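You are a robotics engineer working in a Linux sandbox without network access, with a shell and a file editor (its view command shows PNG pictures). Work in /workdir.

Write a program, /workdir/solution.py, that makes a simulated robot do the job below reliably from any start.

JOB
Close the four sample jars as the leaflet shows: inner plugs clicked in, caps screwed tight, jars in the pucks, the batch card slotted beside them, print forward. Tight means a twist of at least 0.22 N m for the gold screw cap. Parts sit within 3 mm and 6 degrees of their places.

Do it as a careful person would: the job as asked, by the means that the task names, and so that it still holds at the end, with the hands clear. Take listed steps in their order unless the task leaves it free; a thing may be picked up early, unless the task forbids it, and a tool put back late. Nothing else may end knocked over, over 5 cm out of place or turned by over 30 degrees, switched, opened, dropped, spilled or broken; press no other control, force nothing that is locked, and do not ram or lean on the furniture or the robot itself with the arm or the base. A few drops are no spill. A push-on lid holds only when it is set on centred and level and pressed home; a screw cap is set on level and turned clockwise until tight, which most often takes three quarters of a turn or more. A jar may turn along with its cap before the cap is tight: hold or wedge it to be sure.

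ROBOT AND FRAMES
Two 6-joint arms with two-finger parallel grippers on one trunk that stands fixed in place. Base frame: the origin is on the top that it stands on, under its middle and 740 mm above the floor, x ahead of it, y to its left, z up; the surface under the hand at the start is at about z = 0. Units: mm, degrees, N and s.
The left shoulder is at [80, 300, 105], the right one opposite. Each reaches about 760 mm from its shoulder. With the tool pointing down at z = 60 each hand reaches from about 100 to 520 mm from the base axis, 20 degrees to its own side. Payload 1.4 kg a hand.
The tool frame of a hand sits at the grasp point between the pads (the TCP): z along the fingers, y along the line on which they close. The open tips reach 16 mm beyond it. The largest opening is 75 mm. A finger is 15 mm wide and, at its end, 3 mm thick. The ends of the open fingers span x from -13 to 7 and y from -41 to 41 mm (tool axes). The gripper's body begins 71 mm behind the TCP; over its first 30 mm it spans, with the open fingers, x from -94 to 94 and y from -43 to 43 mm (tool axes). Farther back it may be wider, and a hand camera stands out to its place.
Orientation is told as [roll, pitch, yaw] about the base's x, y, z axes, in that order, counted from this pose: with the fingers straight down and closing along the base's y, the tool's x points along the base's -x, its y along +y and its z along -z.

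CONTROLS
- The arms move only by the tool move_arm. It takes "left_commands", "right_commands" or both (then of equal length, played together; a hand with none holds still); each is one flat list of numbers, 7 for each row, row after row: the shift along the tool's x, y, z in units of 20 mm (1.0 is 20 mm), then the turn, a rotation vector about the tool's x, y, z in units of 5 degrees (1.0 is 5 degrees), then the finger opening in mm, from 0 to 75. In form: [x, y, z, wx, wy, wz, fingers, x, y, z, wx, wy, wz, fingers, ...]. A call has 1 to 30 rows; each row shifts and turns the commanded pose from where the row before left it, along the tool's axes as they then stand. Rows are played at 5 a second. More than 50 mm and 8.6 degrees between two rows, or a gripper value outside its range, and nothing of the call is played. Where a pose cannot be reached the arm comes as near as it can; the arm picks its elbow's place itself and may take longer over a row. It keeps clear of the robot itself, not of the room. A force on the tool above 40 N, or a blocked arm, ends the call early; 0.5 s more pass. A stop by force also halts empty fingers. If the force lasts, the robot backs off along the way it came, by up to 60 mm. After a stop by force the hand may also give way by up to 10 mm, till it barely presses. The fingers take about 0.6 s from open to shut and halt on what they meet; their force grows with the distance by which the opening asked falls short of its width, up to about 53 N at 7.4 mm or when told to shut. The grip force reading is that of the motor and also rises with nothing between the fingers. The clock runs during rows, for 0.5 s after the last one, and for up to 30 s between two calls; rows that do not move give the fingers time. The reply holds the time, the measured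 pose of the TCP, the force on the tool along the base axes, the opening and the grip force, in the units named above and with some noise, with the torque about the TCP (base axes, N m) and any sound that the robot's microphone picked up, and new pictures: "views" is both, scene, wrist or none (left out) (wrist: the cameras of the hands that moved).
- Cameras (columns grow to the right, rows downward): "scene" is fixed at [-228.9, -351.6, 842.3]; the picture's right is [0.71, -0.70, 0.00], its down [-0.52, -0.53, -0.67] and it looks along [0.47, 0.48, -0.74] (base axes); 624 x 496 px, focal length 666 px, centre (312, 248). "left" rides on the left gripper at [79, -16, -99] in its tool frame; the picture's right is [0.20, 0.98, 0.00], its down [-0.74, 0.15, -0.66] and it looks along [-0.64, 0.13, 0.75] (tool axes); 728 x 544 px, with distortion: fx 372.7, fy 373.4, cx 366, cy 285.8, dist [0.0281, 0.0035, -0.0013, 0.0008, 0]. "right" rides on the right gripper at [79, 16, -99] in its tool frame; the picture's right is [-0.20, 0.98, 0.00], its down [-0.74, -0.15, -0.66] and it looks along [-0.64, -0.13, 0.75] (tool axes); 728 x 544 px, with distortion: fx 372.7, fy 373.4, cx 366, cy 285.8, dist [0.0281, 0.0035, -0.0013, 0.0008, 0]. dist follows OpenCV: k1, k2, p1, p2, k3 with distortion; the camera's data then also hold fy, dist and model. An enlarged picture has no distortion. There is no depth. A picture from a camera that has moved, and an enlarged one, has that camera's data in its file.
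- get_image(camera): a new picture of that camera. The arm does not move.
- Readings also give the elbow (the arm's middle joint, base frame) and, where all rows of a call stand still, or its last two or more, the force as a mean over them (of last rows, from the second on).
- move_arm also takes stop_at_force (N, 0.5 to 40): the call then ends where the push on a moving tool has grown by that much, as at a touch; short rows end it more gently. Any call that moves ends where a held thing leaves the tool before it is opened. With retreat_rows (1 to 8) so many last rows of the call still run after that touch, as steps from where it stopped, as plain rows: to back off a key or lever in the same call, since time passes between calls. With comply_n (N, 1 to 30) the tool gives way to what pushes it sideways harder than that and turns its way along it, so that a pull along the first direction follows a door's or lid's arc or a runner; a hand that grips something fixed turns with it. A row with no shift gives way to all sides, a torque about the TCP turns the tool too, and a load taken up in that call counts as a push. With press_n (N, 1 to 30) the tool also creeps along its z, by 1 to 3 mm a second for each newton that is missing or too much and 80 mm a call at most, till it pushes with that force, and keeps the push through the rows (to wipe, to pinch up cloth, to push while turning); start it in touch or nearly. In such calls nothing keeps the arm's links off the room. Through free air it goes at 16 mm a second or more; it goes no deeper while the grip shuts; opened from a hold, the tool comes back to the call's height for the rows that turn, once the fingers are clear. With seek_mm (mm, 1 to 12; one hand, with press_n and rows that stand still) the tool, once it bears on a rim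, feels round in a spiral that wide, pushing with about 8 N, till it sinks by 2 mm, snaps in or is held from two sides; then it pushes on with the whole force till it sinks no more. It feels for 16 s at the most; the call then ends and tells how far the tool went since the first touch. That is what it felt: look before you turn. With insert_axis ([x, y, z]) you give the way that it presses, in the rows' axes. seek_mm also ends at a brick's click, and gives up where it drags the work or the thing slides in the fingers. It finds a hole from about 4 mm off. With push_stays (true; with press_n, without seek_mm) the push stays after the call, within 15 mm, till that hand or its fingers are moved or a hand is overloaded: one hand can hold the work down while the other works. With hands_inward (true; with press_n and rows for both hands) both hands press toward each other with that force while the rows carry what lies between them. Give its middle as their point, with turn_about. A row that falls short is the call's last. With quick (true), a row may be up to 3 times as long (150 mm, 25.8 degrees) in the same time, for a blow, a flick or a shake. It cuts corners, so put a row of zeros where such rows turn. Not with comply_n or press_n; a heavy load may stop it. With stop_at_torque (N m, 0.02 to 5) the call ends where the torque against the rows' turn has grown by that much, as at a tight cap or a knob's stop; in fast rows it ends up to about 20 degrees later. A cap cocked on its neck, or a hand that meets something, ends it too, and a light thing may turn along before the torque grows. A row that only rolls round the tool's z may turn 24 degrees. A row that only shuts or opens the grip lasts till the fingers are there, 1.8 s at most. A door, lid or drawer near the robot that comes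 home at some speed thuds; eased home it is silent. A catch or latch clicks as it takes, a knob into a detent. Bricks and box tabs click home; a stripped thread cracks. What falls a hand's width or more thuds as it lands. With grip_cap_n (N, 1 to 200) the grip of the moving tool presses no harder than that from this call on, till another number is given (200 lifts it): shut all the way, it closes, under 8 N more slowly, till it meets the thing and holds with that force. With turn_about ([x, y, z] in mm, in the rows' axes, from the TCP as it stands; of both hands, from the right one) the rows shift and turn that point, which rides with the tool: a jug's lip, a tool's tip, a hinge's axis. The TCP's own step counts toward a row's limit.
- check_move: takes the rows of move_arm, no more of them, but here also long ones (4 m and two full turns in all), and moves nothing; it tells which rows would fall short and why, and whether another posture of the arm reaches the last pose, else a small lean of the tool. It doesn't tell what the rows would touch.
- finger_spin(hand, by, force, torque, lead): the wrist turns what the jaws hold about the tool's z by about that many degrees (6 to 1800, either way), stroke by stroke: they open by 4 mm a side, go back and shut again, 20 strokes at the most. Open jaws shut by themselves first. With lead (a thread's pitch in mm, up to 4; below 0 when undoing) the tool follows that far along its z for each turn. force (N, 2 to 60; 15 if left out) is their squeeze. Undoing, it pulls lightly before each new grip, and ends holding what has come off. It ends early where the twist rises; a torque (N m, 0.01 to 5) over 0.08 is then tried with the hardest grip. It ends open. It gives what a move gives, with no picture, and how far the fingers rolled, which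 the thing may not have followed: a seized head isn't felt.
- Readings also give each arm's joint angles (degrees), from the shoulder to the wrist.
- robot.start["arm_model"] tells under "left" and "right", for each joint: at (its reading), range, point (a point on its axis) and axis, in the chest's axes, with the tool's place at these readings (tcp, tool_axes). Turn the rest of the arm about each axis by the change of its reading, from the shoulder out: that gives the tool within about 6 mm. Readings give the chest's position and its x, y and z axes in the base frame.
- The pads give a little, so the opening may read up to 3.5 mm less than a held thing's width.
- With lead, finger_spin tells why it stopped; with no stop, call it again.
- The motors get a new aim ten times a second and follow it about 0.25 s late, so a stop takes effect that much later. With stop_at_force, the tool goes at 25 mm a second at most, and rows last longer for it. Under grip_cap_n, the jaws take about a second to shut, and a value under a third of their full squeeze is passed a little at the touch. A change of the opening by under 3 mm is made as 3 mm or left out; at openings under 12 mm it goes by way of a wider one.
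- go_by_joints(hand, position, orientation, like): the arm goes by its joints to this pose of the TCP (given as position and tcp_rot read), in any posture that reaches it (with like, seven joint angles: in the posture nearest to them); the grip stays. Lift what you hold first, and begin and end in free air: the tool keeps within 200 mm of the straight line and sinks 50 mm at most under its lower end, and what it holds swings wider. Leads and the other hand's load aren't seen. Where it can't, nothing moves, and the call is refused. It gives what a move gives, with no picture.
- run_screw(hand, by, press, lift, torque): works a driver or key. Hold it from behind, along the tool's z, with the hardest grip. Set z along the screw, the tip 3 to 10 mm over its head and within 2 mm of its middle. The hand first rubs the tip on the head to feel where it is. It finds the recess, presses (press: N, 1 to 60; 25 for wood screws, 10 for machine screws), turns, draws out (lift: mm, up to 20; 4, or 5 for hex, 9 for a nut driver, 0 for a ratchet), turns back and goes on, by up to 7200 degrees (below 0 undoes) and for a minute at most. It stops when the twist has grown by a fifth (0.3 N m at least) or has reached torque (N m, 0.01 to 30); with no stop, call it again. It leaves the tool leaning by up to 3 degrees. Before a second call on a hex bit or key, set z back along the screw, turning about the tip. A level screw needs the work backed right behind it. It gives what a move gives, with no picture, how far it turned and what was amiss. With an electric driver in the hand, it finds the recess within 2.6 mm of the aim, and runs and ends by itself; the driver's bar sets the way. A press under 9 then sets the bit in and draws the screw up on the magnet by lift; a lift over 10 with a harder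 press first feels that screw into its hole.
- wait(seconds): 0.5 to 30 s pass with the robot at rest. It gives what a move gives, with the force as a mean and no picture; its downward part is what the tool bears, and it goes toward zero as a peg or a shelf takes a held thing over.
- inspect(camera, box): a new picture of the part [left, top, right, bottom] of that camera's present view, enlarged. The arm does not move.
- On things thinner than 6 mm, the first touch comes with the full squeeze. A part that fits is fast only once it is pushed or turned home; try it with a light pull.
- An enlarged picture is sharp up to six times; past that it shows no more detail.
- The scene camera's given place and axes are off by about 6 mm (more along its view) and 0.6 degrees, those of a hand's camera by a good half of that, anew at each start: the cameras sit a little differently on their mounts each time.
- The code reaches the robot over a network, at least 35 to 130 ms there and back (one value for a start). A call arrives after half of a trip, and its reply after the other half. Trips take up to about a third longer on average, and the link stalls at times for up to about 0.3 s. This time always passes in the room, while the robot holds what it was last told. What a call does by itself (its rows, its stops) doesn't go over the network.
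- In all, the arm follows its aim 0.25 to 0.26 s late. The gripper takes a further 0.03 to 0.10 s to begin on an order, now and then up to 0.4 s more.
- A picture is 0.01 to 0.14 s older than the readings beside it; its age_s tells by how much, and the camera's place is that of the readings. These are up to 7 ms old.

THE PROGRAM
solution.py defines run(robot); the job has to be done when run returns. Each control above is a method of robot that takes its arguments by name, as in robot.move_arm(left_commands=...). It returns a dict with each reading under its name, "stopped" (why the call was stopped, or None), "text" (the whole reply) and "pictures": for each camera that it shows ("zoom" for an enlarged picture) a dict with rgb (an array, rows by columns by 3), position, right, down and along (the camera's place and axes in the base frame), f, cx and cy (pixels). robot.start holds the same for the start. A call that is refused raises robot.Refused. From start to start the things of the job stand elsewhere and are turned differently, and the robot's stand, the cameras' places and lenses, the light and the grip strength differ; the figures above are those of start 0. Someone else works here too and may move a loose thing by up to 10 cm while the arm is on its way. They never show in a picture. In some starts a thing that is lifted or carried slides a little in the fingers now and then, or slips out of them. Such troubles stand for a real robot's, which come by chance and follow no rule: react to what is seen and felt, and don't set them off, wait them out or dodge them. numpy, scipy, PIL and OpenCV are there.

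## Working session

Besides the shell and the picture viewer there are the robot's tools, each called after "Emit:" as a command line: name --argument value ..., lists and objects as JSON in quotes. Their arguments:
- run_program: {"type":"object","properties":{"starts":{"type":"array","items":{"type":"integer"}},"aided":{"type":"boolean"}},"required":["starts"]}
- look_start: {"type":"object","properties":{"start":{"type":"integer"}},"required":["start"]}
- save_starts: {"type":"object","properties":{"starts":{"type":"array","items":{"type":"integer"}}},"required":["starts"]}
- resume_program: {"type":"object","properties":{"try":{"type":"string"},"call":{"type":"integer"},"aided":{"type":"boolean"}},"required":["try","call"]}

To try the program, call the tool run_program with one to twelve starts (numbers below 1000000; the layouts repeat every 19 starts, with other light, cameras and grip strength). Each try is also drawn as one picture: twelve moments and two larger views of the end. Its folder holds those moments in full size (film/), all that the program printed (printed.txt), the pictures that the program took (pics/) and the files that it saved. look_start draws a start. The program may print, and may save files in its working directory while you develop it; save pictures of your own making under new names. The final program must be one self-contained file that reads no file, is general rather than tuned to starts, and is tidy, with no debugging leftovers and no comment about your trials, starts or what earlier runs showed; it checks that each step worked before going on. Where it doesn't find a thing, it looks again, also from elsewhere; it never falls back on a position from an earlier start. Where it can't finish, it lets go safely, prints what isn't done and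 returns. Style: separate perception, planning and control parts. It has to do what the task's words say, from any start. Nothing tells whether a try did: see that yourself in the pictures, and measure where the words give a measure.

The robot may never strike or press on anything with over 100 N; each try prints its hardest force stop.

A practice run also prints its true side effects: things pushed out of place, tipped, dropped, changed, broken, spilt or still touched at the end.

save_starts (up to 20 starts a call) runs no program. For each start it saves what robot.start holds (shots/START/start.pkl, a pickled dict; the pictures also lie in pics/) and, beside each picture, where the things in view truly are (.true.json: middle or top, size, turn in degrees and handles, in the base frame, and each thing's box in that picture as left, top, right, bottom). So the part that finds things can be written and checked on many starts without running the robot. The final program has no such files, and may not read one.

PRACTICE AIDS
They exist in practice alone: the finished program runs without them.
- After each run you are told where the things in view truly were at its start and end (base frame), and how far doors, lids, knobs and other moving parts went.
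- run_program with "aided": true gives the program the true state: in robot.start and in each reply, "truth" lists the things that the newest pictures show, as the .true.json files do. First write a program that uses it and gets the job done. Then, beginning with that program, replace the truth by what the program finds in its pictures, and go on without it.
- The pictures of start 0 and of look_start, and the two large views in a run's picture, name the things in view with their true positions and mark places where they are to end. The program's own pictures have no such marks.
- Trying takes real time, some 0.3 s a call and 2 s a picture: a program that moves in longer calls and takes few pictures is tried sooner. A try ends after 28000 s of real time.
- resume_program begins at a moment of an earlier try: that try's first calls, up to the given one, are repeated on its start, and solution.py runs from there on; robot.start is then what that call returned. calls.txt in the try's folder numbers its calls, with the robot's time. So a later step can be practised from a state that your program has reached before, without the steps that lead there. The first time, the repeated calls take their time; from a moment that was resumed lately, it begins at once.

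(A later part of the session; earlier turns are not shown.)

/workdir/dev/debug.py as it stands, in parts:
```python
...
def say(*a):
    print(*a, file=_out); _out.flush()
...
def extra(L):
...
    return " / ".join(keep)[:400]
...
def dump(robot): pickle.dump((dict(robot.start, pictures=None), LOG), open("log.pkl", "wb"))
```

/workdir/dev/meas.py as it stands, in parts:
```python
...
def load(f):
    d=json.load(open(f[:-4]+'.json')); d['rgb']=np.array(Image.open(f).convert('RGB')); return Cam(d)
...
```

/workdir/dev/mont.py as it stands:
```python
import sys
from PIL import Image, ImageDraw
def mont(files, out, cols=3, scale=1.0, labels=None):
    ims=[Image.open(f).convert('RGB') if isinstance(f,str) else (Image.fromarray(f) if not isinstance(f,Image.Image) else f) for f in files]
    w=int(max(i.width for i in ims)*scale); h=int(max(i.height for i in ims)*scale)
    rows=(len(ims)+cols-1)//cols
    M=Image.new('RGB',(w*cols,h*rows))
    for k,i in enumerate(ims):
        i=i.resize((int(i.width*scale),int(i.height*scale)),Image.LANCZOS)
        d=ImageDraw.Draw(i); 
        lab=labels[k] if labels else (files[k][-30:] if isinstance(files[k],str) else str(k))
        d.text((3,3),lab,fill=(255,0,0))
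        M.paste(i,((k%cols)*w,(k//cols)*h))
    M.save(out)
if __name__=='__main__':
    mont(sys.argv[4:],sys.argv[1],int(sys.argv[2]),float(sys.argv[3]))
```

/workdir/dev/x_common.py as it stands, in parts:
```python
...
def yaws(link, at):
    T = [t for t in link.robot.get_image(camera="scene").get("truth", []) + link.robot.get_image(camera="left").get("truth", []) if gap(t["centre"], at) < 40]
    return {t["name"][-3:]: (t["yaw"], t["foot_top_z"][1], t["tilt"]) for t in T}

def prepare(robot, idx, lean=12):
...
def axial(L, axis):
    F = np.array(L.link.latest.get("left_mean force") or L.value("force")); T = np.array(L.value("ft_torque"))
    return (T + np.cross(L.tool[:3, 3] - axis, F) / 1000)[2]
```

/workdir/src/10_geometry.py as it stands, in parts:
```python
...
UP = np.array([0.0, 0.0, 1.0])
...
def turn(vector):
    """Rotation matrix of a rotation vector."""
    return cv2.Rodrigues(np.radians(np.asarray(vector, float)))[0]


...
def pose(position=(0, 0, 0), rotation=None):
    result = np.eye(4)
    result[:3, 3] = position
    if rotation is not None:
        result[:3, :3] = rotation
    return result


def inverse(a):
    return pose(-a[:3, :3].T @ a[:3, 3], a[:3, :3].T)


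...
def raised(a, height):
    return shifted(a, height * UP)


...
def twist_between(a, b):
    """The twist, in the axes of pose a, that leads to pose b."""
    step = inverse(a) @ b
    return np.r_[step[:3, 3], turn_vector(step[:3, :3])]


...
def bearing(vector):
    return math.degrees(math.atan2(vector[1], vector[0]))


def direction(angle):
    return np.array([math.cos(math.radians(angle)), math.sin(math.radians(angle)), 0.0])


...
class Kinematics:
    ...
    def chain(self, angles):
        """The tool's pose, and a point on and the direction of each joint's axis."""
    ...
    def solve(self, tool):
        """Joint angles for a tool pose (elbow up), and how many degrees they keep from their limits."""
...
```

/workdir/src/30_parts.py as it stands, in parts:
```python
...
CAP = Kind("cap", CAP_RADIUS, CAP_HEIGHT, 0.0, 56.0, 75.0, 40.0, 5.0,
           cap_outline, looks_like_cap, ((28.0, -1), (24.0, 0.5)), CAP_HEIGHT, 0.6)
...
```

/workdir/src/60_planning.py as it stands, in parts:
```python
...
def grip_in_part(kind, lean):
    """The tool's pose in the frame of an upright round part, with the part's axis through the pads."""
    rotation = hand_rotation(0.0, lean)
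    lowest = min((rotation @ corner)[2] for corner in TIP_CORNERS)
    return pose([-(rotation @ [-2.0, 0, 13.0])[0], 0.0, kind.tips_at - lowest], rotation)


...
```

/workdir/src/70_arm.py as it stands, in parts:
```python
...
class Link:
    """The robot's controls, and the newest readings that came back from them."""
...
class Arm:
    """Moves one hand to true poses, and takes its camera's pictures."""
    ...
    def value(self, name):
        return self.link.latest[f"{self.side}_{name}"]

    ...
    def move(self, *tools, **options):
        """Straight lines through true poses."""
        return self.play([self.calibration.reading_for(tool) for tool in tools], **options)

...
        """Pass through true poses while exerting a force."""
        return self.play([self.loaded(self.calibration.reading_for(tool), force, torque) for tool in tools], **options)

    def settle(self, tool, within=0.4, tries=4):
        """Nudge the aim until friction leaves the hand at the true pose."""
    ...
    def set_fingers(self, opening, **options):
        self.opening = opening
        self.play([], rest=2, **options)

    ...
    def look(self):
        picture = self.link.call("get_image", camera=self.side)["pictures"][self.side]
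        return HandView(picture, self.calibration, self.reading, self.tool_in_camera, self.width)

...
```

```bash
cd /workdir && cat src/50_scene.py src/60_planning.py src/70_arm.py
```

```text
# ------------------------------------------------------------ what is where

# What a fit cannot tell of a thing's pose. A loose thing may stand anywhere, but stands upright.
RACK_ERROR = (0.15, 0.15, 0.25, 0.1, 0.1, 0.05)
STANDING_ERROR = (1e3, 1e3, 0.6, 0.8, 0.8, 1e3)


class Scene:
    """The rack, what has been put into it, and the loose things around it."""

    def __init__(self):
        self.rack = None
        self.things = []
        self.stacks = [[] for _ in PUCKS]

    def of_kind(self, kind):
        return [thing for thing in self.things if thing.kind is kind]

    def puck(self, index, height):
        return self.rack @ pose(PUCKS[index] + height * UP)

    def acquire(self, view):
        """Search the whole picture for the rack; its first sighting fixes the world's frame."""
        fit = find_rack(view)
        if fit and self.rack is None:
            seen = view.pose @ fit.in_camera
            upright = turn_vector(levelled(seen, 0.0)[:3, :3] @ seen[:3, :3].T)
            self.rack = levelled(turned_about(seen, view.tool[:3, 3], upright), 0.0)
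        if fit:
            view.trust(fit, self.rack, RACK_ERROR)
        return fit is not None

    def locate(self, view, in_the_way=()):
        """Correct an arm's calibration by the part of the rack that its camera sees."""
        cylinders = [(x, y, CAP_RADIUS + 1, PUCK_FLOOR + 1, STACK_TOP) for (x, y, _), stack in zip(PUCKS, self.stacks) if stack]
        for thing in [*self.things, *in_the_way]:
            x, y, z = apply(inverse(self.rack), thing.position)
            cylinders.append((x, y, thing.kind.radius + 3, z - 2, z + thing.kind.height + 2))
        middle = apply(inverse(self.rack), view.tool[:3, 3])
        focus = min(PUCKS + [SLOT], key=lambda place: gap(place, middle)) + PUCK_TOP * UP
        fit = view.measure(lambda eye: rack_outline(eye, cylinders), self.rack, (0.5, 0.5, 0.5, 0.2, 0.2, 0.2), focus)
        if fit.good(0.65, 90):
            view.trust(fit, self.rack, RACK_ERROR, focus)
        return fit.good(0.65, 90)

    def on_rack(self, point):
        x, y, _ = apply(inverse(self.rack), point)
        return abs(x) < RACK_HALF_WIDTH and RACK_ENDS[0] < y < RACK_ENDS[1]

    def take_in(self, view, kinds=(JAR, PLUG, CAP, CARD)):
        """Note the loose things of these kinds that a picture shows, and return them."""
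        area, seen = area_around(view.pose[:3, 3], 450.0), []
        for kind in kinds:
            seen += find_card(view, area) if kind is CARD else find_round_parts(view, kind, area, kind.stands_at)
        seen = distinct(thing for thing in seen if not self.on_rack(thing.position))
        self.things = distinct(self.things + seen)
        return seen

    def forget(self, place):
        self.things = [thing for thing in self.things if gap(thing.position, place) > 35.0]

    def obstacles(self, but=None):
        """Upright cylinders (x, y, radius, top) around everything, except what stands at one place."""
        cylinders = []
        for thing in self.things:
            if thing.kind is CARD:
                cylinders += [(*apply(thing.pose, [0, y, 0])[:2], 6.0, CARD_FOOT + CARD_HEIGHT) for y in range(-27, 28, 9)]
                cylinders += [(*apply(thing.pose, [0, y, 0])[:2], 26.0, STAND_HEIGHT) for y in (-24, 0, 24)]
            elif but is None or gap(thing.position, but) > 20.0:
                cylinders.append((*thing.position[:2], thing.kind.radius, thing.position[2] + thing.kind.height))
                cylinders += [(*thing.position[:2], 45.0, PEDESTAL_HEIGHT)] * bool(thing.position[2] > 10.0)
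        for index, stack in enumerate(self.stacks):
            centre = self.puck(index, 0.0)[:2, 3]
            if but is None or gap(centre, but) > 20.0:
                cylinders += [(*centre, 44.0, PUCK_TOP)] + [(*centre, CAP_RADIUS, STACK_TOP)] * bool(stack)
        cylinders += [(*apply(self.rack, SLOT + [0, y, 0])[:2], 12.0, SLOT_TOP) for y in range(-28, 29, 14)]
        return np.array(cylinders)


# =============================================================================
# Planning
# =============================================================================

WIDEST = 75.0
TRAVEL_HEIGHT = 125.0
TIP_CORNERS = np.array([[6.0, 0.0, 17.0], [-10.0, 0.0, 17.0]])


def route(kinematics, start, goal, height=TRAVEL_HEIGHT):
    """Poses that lead up to the travel height, across by the joints, and down to the goal."""
    ends = [raised(end, max(0.0, height - end[2, 3])) for end in (start, goal)]
    first, last = (kinematics.solve(end)[0] for end in ends)
    count = max(1, math.ceil(np.abs(last - first).max() / 6.0))
    across = []
    for share in np.arange(1, count) / count:
        tool = kinematics.chain(first + share * (last - first))[0]
        across.append(raised(tool, max(0.0, height - tool[2, 3])))
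    return [ends[0]] * bool(ends[0][2, 3] > start[2, 3] + 1) + across + [ends[1]] * bool(ends[1][2, 3] > goal[2, 3] + 1) + [goal]


# Bearing toward the other arm, distance from the base, height, further turn of the hand, lean.
LOOKOUTS = [(20, 250, 230, 0, 22), (55, 250, 230, 0, 22), (80, 200, 170, 0, 8), (45, 190, 150, 0, 1),
            (0, 190, 150, 70, 1), (-30, 190, 150, 70, 1), (-35, 220, 190, 0, 11), (-15, 250, 230, 0, 22)]
RESTING = (-45, 200, 170, 0, 10)


def lookout_pose(kinematics, lookout):
    inward = -np.sign(kinematics.base[1])
    angle, distance, height, further, lean = lookout
    return pose(kinematics.base + distance * direction(inward * angle) + height * UP,
                hand_rotation(inward * (angle + further), lean))


def viewpoint(kinematics, target, standoff, further=0.0, least_lean=0.0):
    """A reachable pose from which the fingers point at a target, which their camera then sees freely."""
    heading = bearing(target - kinematics.base) + further
    for lean in np.arange(least_lean, 70.0, 2.0):
        rotation = hand_rotation(heading, lean)
        tool = pose(target - standoff * rotation[:, 2], rotation)
        tool = raised(tool, max(0.0, TRAVEL_HEIGHT - tool[2, 3]))
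        if kinematics.solve(tool)[1] > 5.0:
            return tool
    return None


def grip_in_part(kind, lean):
    """The tool's pose in the frame of an upright round part, with the part's axis through the pads."""
    rotation = hand_rotation(0.0, lean)
    lowest = min((rotation @ corner)[2] for corner in TIP_CORNERS)
    return pose([-(rotation @ [-2.0, 0, 13.0])[0], 0.0, kind.tips_at - lowest], rotation)


def hand_points(opening):
    """Points on the outside of the fingers, the gripper's body and its camera, in the tool's frame."""
    fingers = []
    for z in np.linspace(FINGER_TIP, -72, 12):
        back, front, thickness = (np.interp(-z, [-16, 12, 42, 72], values)
                                  for values in ([7, 7, 8, 8], [-13, -31, -52, -60], [3.5, 7.5, 23, 30]))
        for x, y in ((back, thickness), ((back + front) / 2, thickness / 2), (front, 2.0)):
            fingers += [(x, side * (opening / 2 + y), z) for side in (-1, 1)]
    body = [(a, b, -71) for a in range(-94, 95, 47) for b in (-43, -21, 0, 21, 43)]
    return np.array(fingers + body + [(b, a, z) for a, b, z in body])


def clearance(points, cylinders):
    """The least distance of points from upright cylinders (x, y, radius, top)."""
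    beside = np.linalg.norm(points[:, None, :2] - cylinders[:, :2], axis=2) - cylinders[:, 2]
    return np.maximum(beside, points[:, None, 2] - cylinders[:, 3]).min()


def hand_poses(arm, scene, kind, part, grip, hover, sweep=(0.0,)):
    """Ways to have the hand at an upright round part, as (merit, the part's pose turned to suit), best first."""
    ways, obstacles, points = [], scene.obstacles(but=part[:3, 3]), hand_points(kind.grip_opening)
    outward = bearing(part[:3, 3] - arm.kinematics.base)
    for further in range(-90, 91, 15):
        turned = [pose(part[:3, 3], turn([0, 0, outward + further + angle])) for angle in sweep]
        margin = min(arm.margin(raised(each, height) @ grip) for each in turned for height in (0.0, hover))
        if margin > 2.5:
            room = min(clearance(apply(each @ grip, points), obstacles) for each in turned)
            ways.append((min(room, 10.0) + 0.5 * min(margin, 8.0) - 0.03 * abs(further), turned[0]))
    return sorted(ways, key=lambda way: -way[0])


# =============================================================================
# Control: one arm
# =============================================================================

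class Trouble(Exception):
    """A step did not work out; the message says what was seen or felt."""


class Link:
    """The robot's controls, and the newest readings that came back from them."""

    def __init__(self, robot):
        self.robot, self.latest = robot, robot.start

    def call(self, control, **arguments):
        try:
            reply = getattr(self.robot, control)(**arguments)
        except self.robot.Refused as refusal:
            raise Trouble(f"{control} was refused: {refusal}") from refusal
        if "left_position" in reply:
            self.latest = reply
        return reply


def rows_through(start, waypoints, opening, stride, swing=7.5):
    """Rows of move_arm that lead from one pose through others, in straight lines."""
    rows = []
    for target in waypoints:
        twist = twist_between(start, target)
        count = max(1, math.ceil(np.linalg.norm(twist[:3]) / stride), math.ceil(np.linalg.norm(twist[3:]) / swing))
        for k in range(count):
            shift = turn(twist[3:] * k / count).T @ twist[:3] / count
            rows.append([*(shift / 20.0), *(twist[3:] / count / 5.0), opening])
        start = target
    return rows


class Arm:
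    """Moves one hand to true poses, and takes its camera's pictures."""

    MOST_ROWS = 30
    STIFFNESS = np.array([80.0, 80.0, 80.0, 10.0, 10.0, 10.0])      # N m per radian

    def __init__(self, link, side):
        self.link, self.side = link, side
        self.kinematics = Kinematics(link.latest, side)
        self.calibration = Calibration(self.kinematics)
        self.aim = self.reading
        self.opening = WIDEST
        self.tool_in_camera = inverse(View(link.latest["pictures"][side]).told_pose) @ self.reading

    # ---- readings

    def value(self, name):
        return self.link.latest[f"{self.side}_{name}"]

    @property
    def reading(self):
        angles = Rotation.from_euler("xyz", self.value("tcp_rot"), degrees=True)
        return pose(self.value("position"), angles.as_matrix() @ FINGERS_DOWN)

    @property
    def tool(self):
        return self.calibration.true_pose(self.reading)

    @property
    def width(self):
        return self.value("width")

    def margin(self, tool):
        """Degrees that the joints keep from their limits with the hand at a true pose."""
        return self.kinematics.solve(self.calibration.reading_for(tool))[1]

    def loaded(self, reading, force, torque=(0, 0, 0)):
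        """The command under which the soft joints, held at a reading, exert a force and torque."""
        angles = self.kinematics.solve(reading)[0]
        tool, points, axes = self.kinematics.chain(angles)
        moments = ((np.cross(tool[:3, 3] - points, force) / 1000.0 + torque) * axes).sum(1)
        return self.kinematics.chain(angles + np.degrees(moments / self.STIFFNESS))[0]

    # ---- moves

    def play(self, waypoints, stride=40.0, swing=7.5, rest=0, **options):
        """Command the readings to pass through these poses; tells whether all rows were played."""
        rows = rows_through(self.aim, waypoints, self.opening, stride, swing) + [[0] * 6 + [self.opening]] * rest
        played = True
        while rows and played:
            flat = [float(number) for row in rows[:self.MOST_ROWS] for number in row]
            reply = self.link.call("move_arm", **{f"{self.side}_commands": flat}, **options)
            played = not reply["stopped"] and "as far as the arm can" not in reply["text"]
            rows = rows[self.MOST_ROWS:]
        self.aim = waypoints[-1] if waypoints else self.aim
        if not played:
            self.aim = self.loaded(self.reading, -np.array(self.value("force")), -np.array(self.value("ft_torque")))
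        self.calibration.moved_to(self.reading)
        return played

    def move(self, *tools, **options):
        """Straight lines through true poses."""
        return self.play([self.calibration.reading_for(tool) for tool in tools], **options)

    def push(self, tools, force, torque=(0, 0, 0), **options):
        """Pass through true poses while exerting a force."""
        return self.play([self.loaded(self.calibration.reading_for(tool), force, torque) for tool in tools], **options)

    def settle(self, tool, within=0.4, tries=4):
        """Nudge the aim until friction leaves the hand at the true pose."""
        target = self.calibration.reading_for(tool)
        for _ in range(tries):
            miss = twist_between(self.reading, target)
            if np.linalg.norm(miss[:3]) < within and np.linalg.norm(miss[3:]) < within:
                return
            self.play([self.aim @ twist_pose(miss)])

    def travel(self, tool, **options):
        if not self.play(route(self.kinematics, self.aim, self.calibration.reading_for(tool)), **options):
            raise Trouble(f"the {self.side} arm did not get through: {self.link.latest['text'].splitlines()[0]}")

    def set_fingers(self, opening, **options):
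        self.opening = opening
        self.play([], rest=2, **options)

    # ---- the hand's camera

    def look(self):
        picture = self.link.call("get_image", camera=self.side)["pictures"][self.side]
        return HandView(picture, self.calibration, self.reading, self.tool_in_camera, self.width)

    def find_fingers(self, view):
        """Learn from a picture of the open fingers how the camera sits on the hand."""
        outline = fingers_outline(self.width)
        fitter = EdgeFitter(view, lambda eye: outline)
        first = fitter.search(self.tool_in_camera, (9, 9, 9), 1.0)
        fit = fitter.refine(self.tool_in_camera, spread(4, 4, 4, 0.3, 0.3, 0.3), first)
        if fit.good(0.6, 60):
            self.tool_in_camera = fit.in_camera
        return fit.good(0.6, 60)
```

```bash
cd /workdir && cat dev/debug.py dev/x_common.py dev/x4.py; cat dev/lib.py; cat build.sh
```

```text
# ---- dev only
import pickle, time as _time
np.set_printoptions(precision=2, suppress=True, linewidth=200)
_out = open("dev.txt", "w")
def say(*a):
    print(*a, file=_out); _out.flush()
def state(arm, tag=""):
    L = arm.link.latest; T = arm.tool
    say(f"[{L['t']:.1f}] {tag} {arm.side[0]} tool", T[:3, 3].round(1), "miss", twist_between(arm.aim, arm.reading).round(1), "F", arm.value("force"), L.get(arm.side + "_mean force", ""), "T", arm.value("ft_torque"), "w", arm.width, arm.value("finger_force"), "|", extra(L))
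def extra(L):
    keep = [l for l in L["text"].splitlines() if not l.startswith(("t:", "left_", "right_", "chest", "truth", "left joints allow", "right joints allow"))]
    return " / ".join(keep)[:400]
_n = [0]
def overlay(view, outlines, tag):
    im = cv2.resize(view.rgb, None, fx=2, fy=2, interpolation=cv2.INTER_CUBIC)
    for outline_for, in_camera in outlines:
        o = outline_for(inverse(in_camera)[:3, 3]); pix = view.pixels(apply(in_camera, o.points))
        for u, v in (pix[view.shows(pix)] + .5) * 2 - .5:
            cv2.circle(im, (int(u * 16), int(v * 16)), 10, (255, 0, 0), -1, cv2.LINE_AA, 4)
    _n[0] += 1; cv2.imwrite(f"o{_n[0]:03d}_{tag}.jpg", im[..., ::-1])
def truth(link, name=None):
    T = link.robot.get_image(camera="scene").get("truth", [])
    return [(t["name"][-4:], t["centre"], t["foot_top_z"], t["yaw"], t["tilt"]) for t in T if t["name"].split()[-1] in ("jar", "plug", "cap", "card") and t["centre"][0] > 360 and t["centre"][2] > 30]
LOG = []
_call = Link.call
def _logged(self, control, **a):
    r = _call(self, control, **a)
    LOG.append((control, a, {k: v for k, v in r.items() if k not in ("pictures", "truth")})); return r
Link.call = _logged
def dump(robot): pickle.dump((dict(robot.start, pictures=None), LOG), open("log.pkl", "wb"))


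def setup(robot, both=True):
    link = Link(robot); scene = Scene()
    arms = [Arm(link, s) for s in ("left", "right")]
    for arm in arms:
        arm.find_fingers(View(robot.start["pictures"][arm.side]))
    arms[1].travel(lookout_pose(arms[1].kinematics, RESTING))
    for arm in arms[:1 + both]:
        order = LOOKOUTS[:2] if arm.side == "left" else LOOKOUTS[1::-1]
        for lk in order:
            arm.travel(lookout_pose(arm.kinematics, lk), rest=1); v = arm.look()
            if scene.acquire(v): break
        for lk in LOOKOUTS[:7]:
            arm.travel(lookout_pose(arm.kinematics, lk), rest=1); v = arm.look(); scene.locate(v); scene.take_in(v)
        arm.travel(lookout_pose(arm.kinematics, RESTING))
    say("rack", scene.rack[:2, 3], " ".join(f"{t.kind.name}({t.position[0]:.0f},{t.position[1]:.0f})" for t in scene.things))
    return link, scene, arms

def aim_at(arm, scene, thing, tag):
    v = arm.look(); kind = thing.kind
    scene.locate(v)
    fit = v.measure(kind.outline, thing.pose, (3, 3, 0.3, 0.2, 0.2, 0.01))
    seen = v.pose @ fit.in_camera
    v.trust(fit, levelled(seen, thing.position[2]), STANDING_ERROR)
    new = levelled(v.pose @ fit.in_camera, thing.position[2])
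    say(" aim", tag, round(fit.support, 2), fit.count, "seen", seen[:3, 3], "tilt", seen[:2, 2] * 57.3, "new", new[:2, 3], "z after", (v.pose @ fit.in_camera)[2, 3].round(2))
    overlay(v, [(kind.outline, fit.in_camera)], tag)
    thing.pose = new

def pick(arm, scene, thing, lean):
    kind = thing.kind; grip = grip_in_part(kind, lean)
    part = hand_poses(arm, scene, kind, thing.pose, grip, 60)[0][1]
    at = lambda h: raised(pose(thing.position, part[:3, :3]), h) @ grip
    arm.opening = kind.grip_opening
    arm.travel(at(80), rest=1); aim_at(arm, scene, thing, kind.name + "_far")
    clear = kind.height - kind.tips_at + 6
    arm.move(at(clear), stride=20); arm.settle(at(clear)); aim_at(arm, scene, thing, kind.name + "_near")
    arm.settle(at(clear)); state(arm, "hover")
    ok = arm.move(at(0), stop_at_force=10); state(arm, f"down {ok}")
    arm.settle(at(0)); say("  off", twist_between(at(0), arm.tool))
    arm.set_fingers(0, grip_cap_n=kind.grip_force); state(arm, "shut")
    held = inverse(arm.tool) @ pose(thing.position, part[:3, :3])
    arm.move(at(40), stride=12, rest=1); state(arm, "lifted")
    scene.forget(thing.position)
    return check_held(arm, scene, kind, held, "held")[0]

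def check_held(arm, scene, kind, held, tag):
    v = arm.look()
    fit = v.measure_held(kind.outline, held, (2, 1, 2, 2, 3, 0.01))
    new = v.in_tool(fit)
    ok = scene.locate(v, [Thing(kind, v.tool @ new, 1)])
    say(" held", tag, round(fit.support, 2), fit.count, twist_between(held, new), "rack", ok)
    overlay(v, [(kind.outline, fit.in_camera), (rack_outline, inverse(v.pose) @ scene.rack)], kind.name + "_" + tag)
    return new, v

def bring(arm, scene, kind, held, target, hover, sweep=(0,)):
    part = hand_poses(arm, scene, kind, target, inverse(held), hover + 20, sweep)[0][1]
    arm.travel(raised(part, hover) @ inverse(held), stride=30)
    for k in range(2):
        arm.settle(raised(part, hover) @ inverse(held))
        held, v = check_held(arm, scene, kind, held, f"hover{k}")
        say("  off", twist_between(raised(part, hover), arm.tool @ held))
    arm.settle(raised(part, hover) @ inverse(held)); state(arm, "hover")
    return part, held

def where(arm, held, part, tag):
    state(arm, tag); say("    part off", twist_between(part, arm.tool @ held))

def quiet(on):
    global say
    if on: say = lambda *a: None
    else: say = lambda *a: (print(*a, file=_out), _out.flush())

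def yaws(link, at):
    T = [t for t in link.robot.get_image(camera="scene").get("truth", []) + link.robot.get_image(camera="left").get("truth", []) if gap(t["centre"], at) < 40]
    return {t["name"][-3:]: (t["yaw"], t["foot_top_z"][1], t["tilt"]) for t in T}

def prepare(robot, idx, lean=12):
    link, scene, (L, R) = setup(robot, False)
    quiet(True)
    near = lambda kind: min(scene.of_kind(kind), key=lambda t: abs(gap(t.position, L.kinematics.base) - 260))
    held = pick(L, scene, near(JAR), lean)
    part, held = bring(L, scene, JAR, held, scene.puck(idx, PUCK_FLOOR), 17)
    L.move(raised(part, -3) @ inverse(held), stride=5)
    L.set_fingers(75); L.move(raised(L.tool, 45), stride=15, rest=1); scene.stacks[idx].append(JAR)
    held = pick(L, scene, near(PLUG), lean)
    part, held = bring(L, scene, PLUG, held, scene.puck(idx, 66.4), 10)
    L.move(part @ inverse(held), stride=3, rest=1)
    L.set_fingers(60); L.move(raised(L.tool, 15), stride=15)
    L.set_fingers(0, grip_cap_n=10)
    top = raised(part, 7) @ pose(-hand_rotation(0, lean) @ TIP_CORNERS[0], hand_rotation(0, lean))
    L.move(raised(top, 10), stride=15); L.settle(raised(top, 10))
    quiet(False)
    for f in (0, 8, 12, 16, 20, 25, 30, 35):
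        L.push([top], -f * UP, stride=4, rest=1)
        if "snap" in link.latest["text"]: say("snap at", f, L.value("force")); break
    quiet(True)
    L.move(top, raised(top, 35), stride=15)
    held = pick(L, scene, near(CAP), lean)
    part, held = bring(L, scene, CAP, held, scene.puck(idx, 58.0), 20, (0, -60, -120))
    quiet(False)
    return link, scene, L, R, part, held

def axial(L, axis):
    F = np.array(L.link.latest.get("left_mean force") or L.value("force")); T = np.array(L.value("ft_torque"))
    return (T + np.cross(L.tool[:3, 3] - axis, F) / 1000)[2]


def run(robot):
    link, scene, L, R, part, held = prepare(robot, 1)
    axis = part[:3, 3]; out = direction(bearing(axis - L.kinematics.base))
    z = [0.0]
    P = lambda a, up=0: raised(part, z[0] + up) @ pose(rotation=turn([0, 0, a])) @ inverse(held)
    T = []
    for a in range(-15, -121, -15): L.move(*[P(b, 20) for b in (a + 10, a + 5, a)]); T.append(axial(L, axis))
    say("free air", np.array(T)); L.move(*[P(b, 20) for b in range(-120, 1, 6)]); L.move(P(0, 3), P(0), stride=4)
    L.set_fingers(0, grip_cap_n=200)
    for n, (fz, fx, span) in enumerate([(8, 0, 120), (8, 0, 120), (8, 0, 120), (10, 0, 60), (20, 0, 60), (30, 0, 60), (20, 15, 60), (20, -15, 60), (25, 25, 60)]):
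        F = -fz * UP + fx * out; T = []; Z = []
        L.push([P(0)], F, stride=8)
        for a in range(-15, -span - 1, -15):
            ok = L.push([P(b) for b in (a + 10, a + 5, a)], F); T.append(axial(L, axis)); Z.append(twist_between(P(a), L.tool))
        say(fz, fx, "T", np.array(T), "F", L.value("force"), "off", Z[-1].round(1), "w", L.width, L.value("finger_force"), extra(link.latest), yaws(link, axis))
        if n < 3: z[0] -= 0.8
        L.move(P(a), stride=10); L.set_fingers(70)
        L.move(*[P(b) for b in np.linspace(a, 0, 17)]); L.settle(P(0)); L.set_fingers(0)
    L.set_fingers(75); L.move(raised(L.tool, 40), rest=1); L.look(); say(yaws(link, axis))
    dump(robot)
import glob,pickle,json,sys,time
sys.path.insert(0,'/workdir/dev')
for _f in sorted(glob.glob('/workdir/src/*.py')): exec(compile(open(_f).read(),_f,'exec'))
from mont import mont
from PIL import Image
def loadpic(f):
    d=json.load(open(f[:-4]+'.json')); d['rgb']=np.array(Image.open(f).convert('RGB')); return d
def rd(L,h): return pose(L[h+'_position'],Rotation.from_euler('xyz',L[h+'_tcp_rot'],degrees=True).as_matrix()@FINGERS_DOWN)
def dots(view,pix,k=1,im=None,col=(255,0,0),gain=1):
    if im is None: im=cv2.resize(np.clip(view.rgb*float(gain),0,255).astype(np.uint8),None,fx=k,fy=k,interpolation=cv2.INTER_CUBIC)
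    for u,v in (np.reshape(pix,(-1,2))+.5)*k-.5:
        if abs(u)<5e3 and abs(v)<5e3: cv2.circle(im,(int(u*16),int(v*16)),12,col,-1,cv2.LINE_AA,4)
    return im
def rays(view,uv):
    K=np.array([[view.focal[0],0,view.centre[0]],[0,view.focal[1],view.centre[1]],[0,0,1]])
    n=cv2.undistortPoints(np.array(uv,float).reshape(-1,1,2),K,view.distortion)[:,0]
    return np.c_[n,np.ones(len(n))]
np.set_printoptions(precision=2,suppress=True,linewidth=170)
#!/bin/sh
# usage: sh build.sh [extra files appended for experiments]
cd /workdir && cat src/*.py "$@" > solution.py && python3 -c "import ast;ast.parse(open('solution.py').read())" && wc -l solution.py
```

View /workdir/start0/pics/000_scene.png

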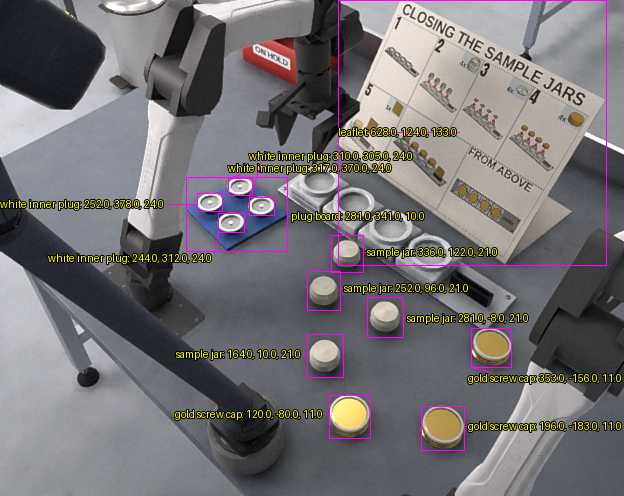

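```bash
cd /workdir && ls runs v | head -80; cat runs/011*/dev.txt | cut -c1-420; cat runs/011*/printed.txt | cut -c1-1500 | tail -20
```

```text
runs:
002_start14
003_start0
004_start14
005_start14
006_start0
006_start1
006_start15
006_start2
006_start6
006_start8
007_start10
007_start15
007_start2
007_start7
008_start14
009_start14
010_start14
011_start14

v:
a.png
b.png
ba.pkl
rack [423.87 288.13] plug(251,461) cap(115,81) plug(338,496) plug(312,435) cap(221,90) plug(277,523) jar(180,177) jar(295,242) jar(315,138) card(509,-53) cap(211,-98) cap(350,-4) jar(239,335)
snap at 20 [0.5, -1.1, 18.9]
free air [ 0.04  0.03  0.06  0.06  0.03 -0.    0.05  0.02]
8 0 T [0.06 0.05 0.05 0.09 0.06 0.09 0.01 0.06] F [2.9, 0.3, 8.0] off [-1.3 -1.1  1.2  0.4 -1.  -0.8] w 54.9 50.9  {'jar': (41.0, 71.0, 0), 'cap': (-141.0, 81.0, 0)}
8 0 T [0.12 0.05 0.09 0.08 0.08 0.08 0.04 0.03] F [-2.0, -0.5, 6.0] off [-0.4 -1.7  1.7  0.5 -0.6 -0.7] w 54.9 51.1  {'jar': (27.0, 72.0, 1), 'cap': (99.0, 80.0, 1)}
8 0 T [0.08 0.08 0.08 0.15 0.05 0.06 0.06 0.1 ] F [-1.0, -0.4, 6.5] off [-0.3 -1.2  1.5  0.5 -0.5 -0.9] w 54.9 50.7  {'jar': (-43.0, 71.0, 0), 'cap': (-20.0, 79.0, 1)}
10 0 T [0.08 0.15 0.18 0.1 ] F [-1.7, -1.5, 9.3] off [ 1.3 -0.2  0.2  0.7  0.9 -0.8] w 54.9 51.3  {'jar': (-99.0, 72.0, 1), 'cap': (-80.0, 79.0, 1)}
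20 0 T [0.21 0.26 0.22 0.27] F [0.3, -2.4, 17.4] off [ 1.9 -0.6  2.3  0.8  1.1 -1.4] w 54.9 51.0  {'jar': (-155.0, 72.0, 1), 'cap': (-139.0, 79.0, 1)}
30 0 T [0.2  0.21 0.26 0.3 ] F [-0.6, -3.7, 23.5] off [ 5.2 -1.7  6.7  1.   2.4 -2.1] w 54.7 50.5  {'jar': (154.0, 71.0, 0), 'cap': (165.0, 79.0, 0)}
20 15 T [0.22 0.27 0.29 0.22] F [-13.0, -2.1, 18.0] off [-5.9  2.6  0.4  1.  -0.9 -1.9] w 54.7 51.0  {'jar': (97.0, 76.0, 5), 'cap': (106.0, 84.0, 5)}
20 -15 T [0.32 0.26 0.31 0.29] F [12.2, 0.0, 18.3] off [ 8.8 -3.8 -0.7  2.2  2.9 -3.5] w 54.5 51.4  {'jar': (40.0, 75.0, 5), 'cap': (48.0, 83.0, 5)}
25 25 T [-0.03 -0.01  0.   -0.01] F [2.1, 1.0, -0.7] off [-38.9   7.4  -2.5  -2.6  -8.9  -8.2] w 55.1 50.7 stops so far: 5 / stopped in row 7 (left hand): the arm was blocked; the commanded pose is now the measured one {'jar': (-12.0, 110.0, 58), 'cap': (-11.0, 115.0, 58)}
{'jar': (59.0, 96.0, 72), 'cap': (59.0, 100.0, 72)}
```

```bash
cd /workdir && cat > dev/t_load.py <<'E'
from lib import *
st=pickle.load(open('/workdir/shots/14/start.pkl','rb'))
class Rb: start=st
link=Link(Rb); L=Arm(link,'left'); K=L.kinematics
print(K.limits.T)
for r in (300,360,400,440,476,500,530):
    line=[]
    for lean in (0,5,10,15,20,25,30,35):
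        part=pose(K.base+[r,0,57]); T=part@grip_in_part(CAP,lean)
        a,m=K.solve(T)
        if m<-60: line.append('   --   '); continue
        tool,pts,ax=K.chain(a)
        mom=((np.cross(tool[:3,3]-pts,[0,0,-35])/1000)*ax).sum(1)
        b=a+np.degrees(mom/L.STIFFNESS)
        line.append(f"{m:4.0f}/{min((b-K.limits[:,0]).min(),(K.limits[:,1]-b).min()):4.0f}({mom[3]:4.1f})")
    print(r,*line)
print(a,mom)
E
cd dev && python3 t_load.py
```

```text
[[-148.  -88.    2.  -88.    2. -118.]
 [ 173.  118.  175.   88.  178.  118.]]
300   21/  30(-1.5)   26/  31(-0.8)   32/  32(-0.1)   37/  33( 0.7)   43/  35( 1.4)   48/  36( 2.2)   47/  37( 2.9)   41/  33( 3.6)
360   15/  24(-1.5)   22/  27(-0.8)   29/  29(-0.1)   35/  31( 0.7)   42/  34( 1.4)   49/  36( 2.2)   55/  39( 2.9)   53/  42( 3.6)
400    9/  18(-1.5)   17/  22(-0.8)   25/  25(-0.1)   32/  28( 0.7)   40/  32( 1.4)   47/  35( 2.2)   54/  38( 2.9)   62/  42( 3.6)
440   -3/   5(-1.5)    9/  14(-0.8)   19/  19(-0.1)   28/  24( 0.7)   36/  28( 1.4)   44/  32( 2.2)   52/  36( 2.9)   60/  40( 3.6)
476    --       --       7/   9(-0.1)   21/  17( 0.7)   31/  23( 1.4)   40/  28( 2.2)   49/  33( 2.9)   58/  38( 3.6)
500    --       --       --       6/  10( 0.7)   23/  18( 1.4)   35/  24( 2.2)   45/  30( 2.9)   54/  35( 3.6)
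530    --       --       --       --      -1/   7( 1.4)   19/  18( 2.2)   32/  25( 2.9)   43/  31( 3.6)
[-0.   34.07 74.77 36.17 90.   -0.  ] [ 0.   17.53 12.35  3.56  0.   -0.  ]
```

```bash
cd /workdir && cat > dev/x5.py <<'E'


def run(robot):
    link, scene, L, R, part, held = prepare(robot, 2)
    axis = part[:3, 3]; out = direction(bearing(axis - L.kinematics.base))
    z = [0.0]
    P = lambda a, up=0: raised(part, z[0] + up) @ pose(rotation=turn([0, 0, a])) @ inverse(held)
    T = []
    for a in range(-15, -121, -15): L.move(*[P(b, 20) for b in (a + 10, a + 5, a)]); T.append(axial(L, axis))
    say("free air", np.array(T)); L.move(*[P(b, 20) for b in range(-120, 1, 6)]); L.move(P(0, 3), P(0), stride=4)
    L.set_fingers(0, grip_cap_n=200)
    for n, (fz, span) in enumerate([(5, 120), (5, 120), (5, 60), (10, 40), (15, 40), (20, 40), (25, 40), (30, 40), (35, 40), (39, 60), (43, 60), (46, 60)]):
        F = -fz * UP; T = []; Z = []; Fs = []
        L.push([P(0)], F, stride=8)
        for a in range(-10, -span - 1, -10):
            ok = L.push([P(b) for b in (a + 5, a)], F); T.append(axial(L, axis)); Z.append(twist_between(P(a), L.tool)); Fs.append(L.value("force")[2])
            if not ok: break
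        say(fz, "T", np.array(T), "Fz", np.array(Fs).round(0), L.value("force"), "off", Z[-1].round(1), "w", L.width, L.value("finger_force"), extra(link.latest), yaws(link, axis))
        if n < 2: z[0] -= 0.8
        L.move(P(a), stride=10); say("   released off", twist_between(P(a), L.tool).round(1), L.value("force"), axial(L, axis).round(2), yaws(link, axis)); L.set_fingers(70)
        L.move(*[P(b) for b in np.linspace(a, 0, 17)]); L.settle(P(0)); L.set_fingers(0)
    L.set_fingers(75); L.move(raised(L.tool, 40), rest=1); L.look(); say(yaws(link, axis))
    dump(robot)
E
sh build.sh dev/debug.py dev/x_common.py dev/x5.py
```

```text
1284 solution.py
```

Emit:
run_program --starts '[14]' --aided true

```text
start 14: the program ran to its end; ended at 405 s after 369 calls; force stops 0; side effects: none; picture: runs/012_start14/film.png
truly, at the start (base frame, mm): sample jar middle [234.0, 332.0, 21.0], turned 86.0 degrees; sample jar middle [292.0, 241.0, 21.0], turned 4.0 degrees; sample jar middle [178.0, 173.0, 21.0], turned -93.0 degrees; sample jar middle [316.0, 138.0, 21.0], turned -163.0 degrees; batch card middle [514.0, -51.0, 47.0], turned -92.0 degrees; white inner plug middle [268.0, 521.0, 24.0], turned -112.0 degrees; gold screw cap middle [222.0, 88.0, 11.0], turned -110.0 degrees; white inner plug middle [244.0, 460.0, 24.0], turned -112.0 degrees; gold screw cap middle [116.0, 77.0, 11.0], turned -99.0 degrees; white inner plug middle [329.0, 496.0, 24.0], turned -112.0 degrees; gold screw cap middle [352.0, -3.0, 11.0], turned 85.0 degrees; white inner plug middle [305.0, 435.0, 24.0], turned -112.0 degrees; gold screw cap middle [216.0, -100.0, 11.0], turned 150.0 degrees; plug board middle [286.0, 478.0, 10.0], turned -112.0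 degrees; card stand middle [514.0, -51.0, 14.0], turned -92.0 degrees
truly, at the end (base frame, mm): sample jar middle [234.0, 332.0, 21.0], turned 86.0 degrees; sample jar middle [421.0, 248.0, 51.0], turned -54.0 degrees; sample jar middle [178.0, 173.0, 21.0], turned -93.0 degrees; sample jar middle [316.0, 138.0, 21.0], turned -163.0 degrees; batch card middle [514.0, -51.0, 47.0], turned -92.0 degrees; gold screw cap middle [421.0, 248.0, 68.0], turned 27.0 degrees; gold screw cap middle [116.0, 77.0, 11.0], turned -99.0 degrees; white inner plug middle [329.0, 496.0, 24.0], turned -112.0 degrees; gold screw cap middle [352.0, -3.0, 11.0], turned 85.0 degrees; white inner plug middle [305.0, 435.0, 24.0], turned -112.0 degrees; gold screw cap middle [216.0, -100.0, 11.0], turned 150.0 degrees; leaflet middle [642.0, 298.0, 133.0], turned -94.0 degrees; plug board middle [286.0, 478.0, 10.0], turned -112.0 degrees; card stand middle [514.0, -51.0, 14.0], turned -92.0 degrees
```

```bash
cd /workdir && cat runs/012*/dev.txt | cut -c1-420
```

```text
rack [423.92 289.43] plug(250,462) cap(116,81) plug(276,523) plug(311,437) plug(337,497) cap(222,91) jar(180,177) jar(316,139) jar(295,243) card(510,-52) cap(351,-3) cap(213,-97) jar(239,335)
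snap at 25 [-0.4, 0.8, 21.4]
free air [0.03 0.01 0.03 0.05 0.02 0.04 0.03 0.05]
5 T [ 0.08 -0.03  0.06  0.05  0.09  0.08  0.06  0.09  0.08  0.07  0.08  0.07] Fz [10.  9.  6.  6.  5.  5.  5.  4.  4.  3.  3.  6.] [4.6, -1.3, 6.0] off [-1.   0.4  0.2 -0.3 -0.6 -0.6] w 54.9 50.6  {'jar': (-70.0, 71.0, 0), 'cap': (-155.0, 81.0, 0)}
   released off [-1.5  0.3 -0.8  0.1 -0.3 -0.2] [-2.3, 0.9, -0.2] 0.06 {'jar': (-71.0, 71.0, 0), 'cap': (-156.0, 81.0, 0)}
5 T [0.06 0.03 0.03 0.09 0.05 0.08 0.1  0.04 0.05 0.04 0.04 0.09] Fz [4. 4. 4. 5. 4. 2. 1. 3. 3. 5. 4. 3.] [0.3, 0.7, 3.2] off [-0.6 -0.2  1.5 -0.2  0.1 -0.7] w 54.9 51.4  {'jar': (-100.0, 71.0, 0), 'cap': (85.0, 80.0, 0)}
   released off [-0.9 -0.7  0.1  0.3  0.2 -0.6] [-2.3, 1.4, 0.0] 0.01 {'jar': (-100.0, 72.0, 1), 'cap': (85.0, 80.0, 1)}
5 T [0.02 0.03 0.05 0.02 0.06 0.07] Fz [5. 5. 4. 3. 5. 5.] [-0.9, 0.0, 4.6] off [-0.8 -2.   0.5 -0.1 -0.2 -0.6] w 54.9 50.8  {'jar': (-113.0, 71.0, 0), 'cap': (26.0, 79.0, 0)}
   released off [-1.  -2.  -0.3 -0.2 -0.1 -0.3] [3.6, -1.2, 1.3] -0.02 {'jar': (-113.0, 71.0, 0), 'cap': (26.0, 79.0, 0)}
10 T [0.08 0.05 0.09 0.06] Fz [10.  9.  8.  7.] [-0.2, 0.4, 7.2] off [ 0.  -2.5  1.9  0.1 -0.2 -0.6] w 54.9 50.7  {'jar': (-117.0, 71.0, 0), 'cap': (-14.0, 79.0, 0)}
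   released off [-0.6 -0.1 -0.2 -0.1 -0.3 -0.3] [4.2, -0.9, 0.0] 0.04 {'jar': (-117.0, 72.0, 0), 'cap': (-14.0, 80.0, 0)}
15 T [0.14 0.14 0.15 0.08] Fz [13. 12. 14. 12.] [0.0, 1.7, 11.8] off [ 1.5 -2.1  3.2 -0.2  0.6 -1. ] w 54.9 50.8  {'jar': (-146.0, 71.0, 0), 'cap': (-53.0, 79.0, 0)}
   released off [ 1.4 -1.5  1.6 -0.1  0.5 -0.3] [-1.0, 0.5, -1.3] -0.03 {'jar': (-147.0, 71.0, 0), 'cap': (-54.0, 79.0, 0)}
20 T [0.23 0.13 0.21 0.15] Fz [18. 16. 18. 16.] [-3.4, 2.0, 16.3] off [ 0.8 -2.5  2.8 -0.1  0.5 -1.2] w 54.7 50.8  {'jar': (179.0, 71.0, 0), 'cap': (-92.0, 79.0, 0)}
   released off [ 0.5 -2.1  0.  -0.1  0.3 -0.6] [1.5, 0.3, 0.1] 0.04 {'jar': (179.0, 71.0, 0), 'cap': (-93.0, 79.0, 0)}
25 T [0.22 0.19 0.16 0.12] Fz [21. 21. 22. 24.] [0.8, 0.7, 23.5] off [ 2.6 -2.1  3.7 -0.2  1.2 -1.7] w 54.9 50.9  {'jar': (142.0, 71.0, 0), 'cap': (-131.0, 79.0, 0)}
   released off [ 0.4 -1.6  0.6 -0.4  0.4 -0.7] [-3.2, 0.9, -0.4] 0.05 {'jar': (141.0, 71.0, 0), 'cap': (-132.0, 79.0, 0)}
30 T [0.24 0.27 0.2  0.21] Fz [26. 27. 24. 25.] [-0.1, 1.4, 25.0] off [ 4.7 -3.6  7.   0.1  1.7 -2.1] w 54.9 50.9  {'jar': (104.0, 71.0, 0), 'cap': (-169.0, 79.0, 0)}
   released off [-0.  -2.6 -0.5 -0.2  0.4 -0.4] [-1.1, 0.9, -0.2] -0.01 {'jar': (102.0, 71.0, 0), 'cap': (-171.0, 79.0, 0)}
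35 T [0.36 0.2  0.26 0.2 ] Fz [30. 30. 30. 30.] [0.0, -0.6, 29.6] off [ 4.2 -3.3  6.1  0.3  1.8 -1.9] w 54.7 50.6  {'jar': (65.0, 71.0, 0), 'cap': (151.0, 79.0, 0)}
   released off [-0.6 -2.2 -2.2 -0.3  0.3 -0.5] [-3.6, 0.0, 0.6] 0.03 {'jar': (64.0, 72.0, 0), 'cap': (150.0, 79.0, 0)}
39 T [0.3  0.31 0.39 0.24 0.28 0.38] Fz [34. 34. 33. 32. 34. 32.] [-2.7, 0.2, 32.1] off [ 3.1 -4.8  7.2  0.6  1.8 -2.7] w 54.7 50.7  {'jar': (11.0, 71.0, 0), 'cap': (94.0, 79.0, 0)}
   released off [-2.1 -1.4 -1.2 -0.   0.7 -0.6] [3.4, -1.0, 1.3] 0.07 {'jar': (9.0, 71.0, 0), 'cap': (92.0, 79.0, 0)}
43 T [0.35 0.38 0.4  0.32 0.31 0.24] Fz [38. 34. 37. 36. 36. 35.] [-2.3, 1.4, 35.3] off [ 5.5 -4.3 10.7  0.6  2.5 -2. ] w 54.7 50.3  {'jar': (-45.0, 71.0, 0), 'cap': (36.0, 79.0, 0)}
   released off [-1.1 -2.1  1.7 -0.4  0.8 -0.3] [4.4, -0.7, 0.8] -0.03 {'jar': (-47.0, 72.0, 0), 'cap': (34.0, 79.0, 0)}
46 T [-0.01] Fz [2.] [-0.1, 0.2, 2.3] off [ -0.7  -2.1   0.3  -2.    0.  -10. ] w 54.7 51.1 stops so far: 1 / stopped in row 1 (left hand): the arm was blocked; the commanded pose is now the measured one {'jar': (-44.0, 71.0, 0), 'cap': (37.0, 79.0, 0)}
   released off [-1.5 -1.1  0.2 -0.  -0.2 -0.3] [2.6, -0.3, 3.8] 0.04 {'jar': (-54.0, 71.0, 0), 'cap': (27.0, 79.0, 0)}
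{'jar': (-54.0, 71.0, 0), 'cap': (27.0, 79.0, 0)}
```

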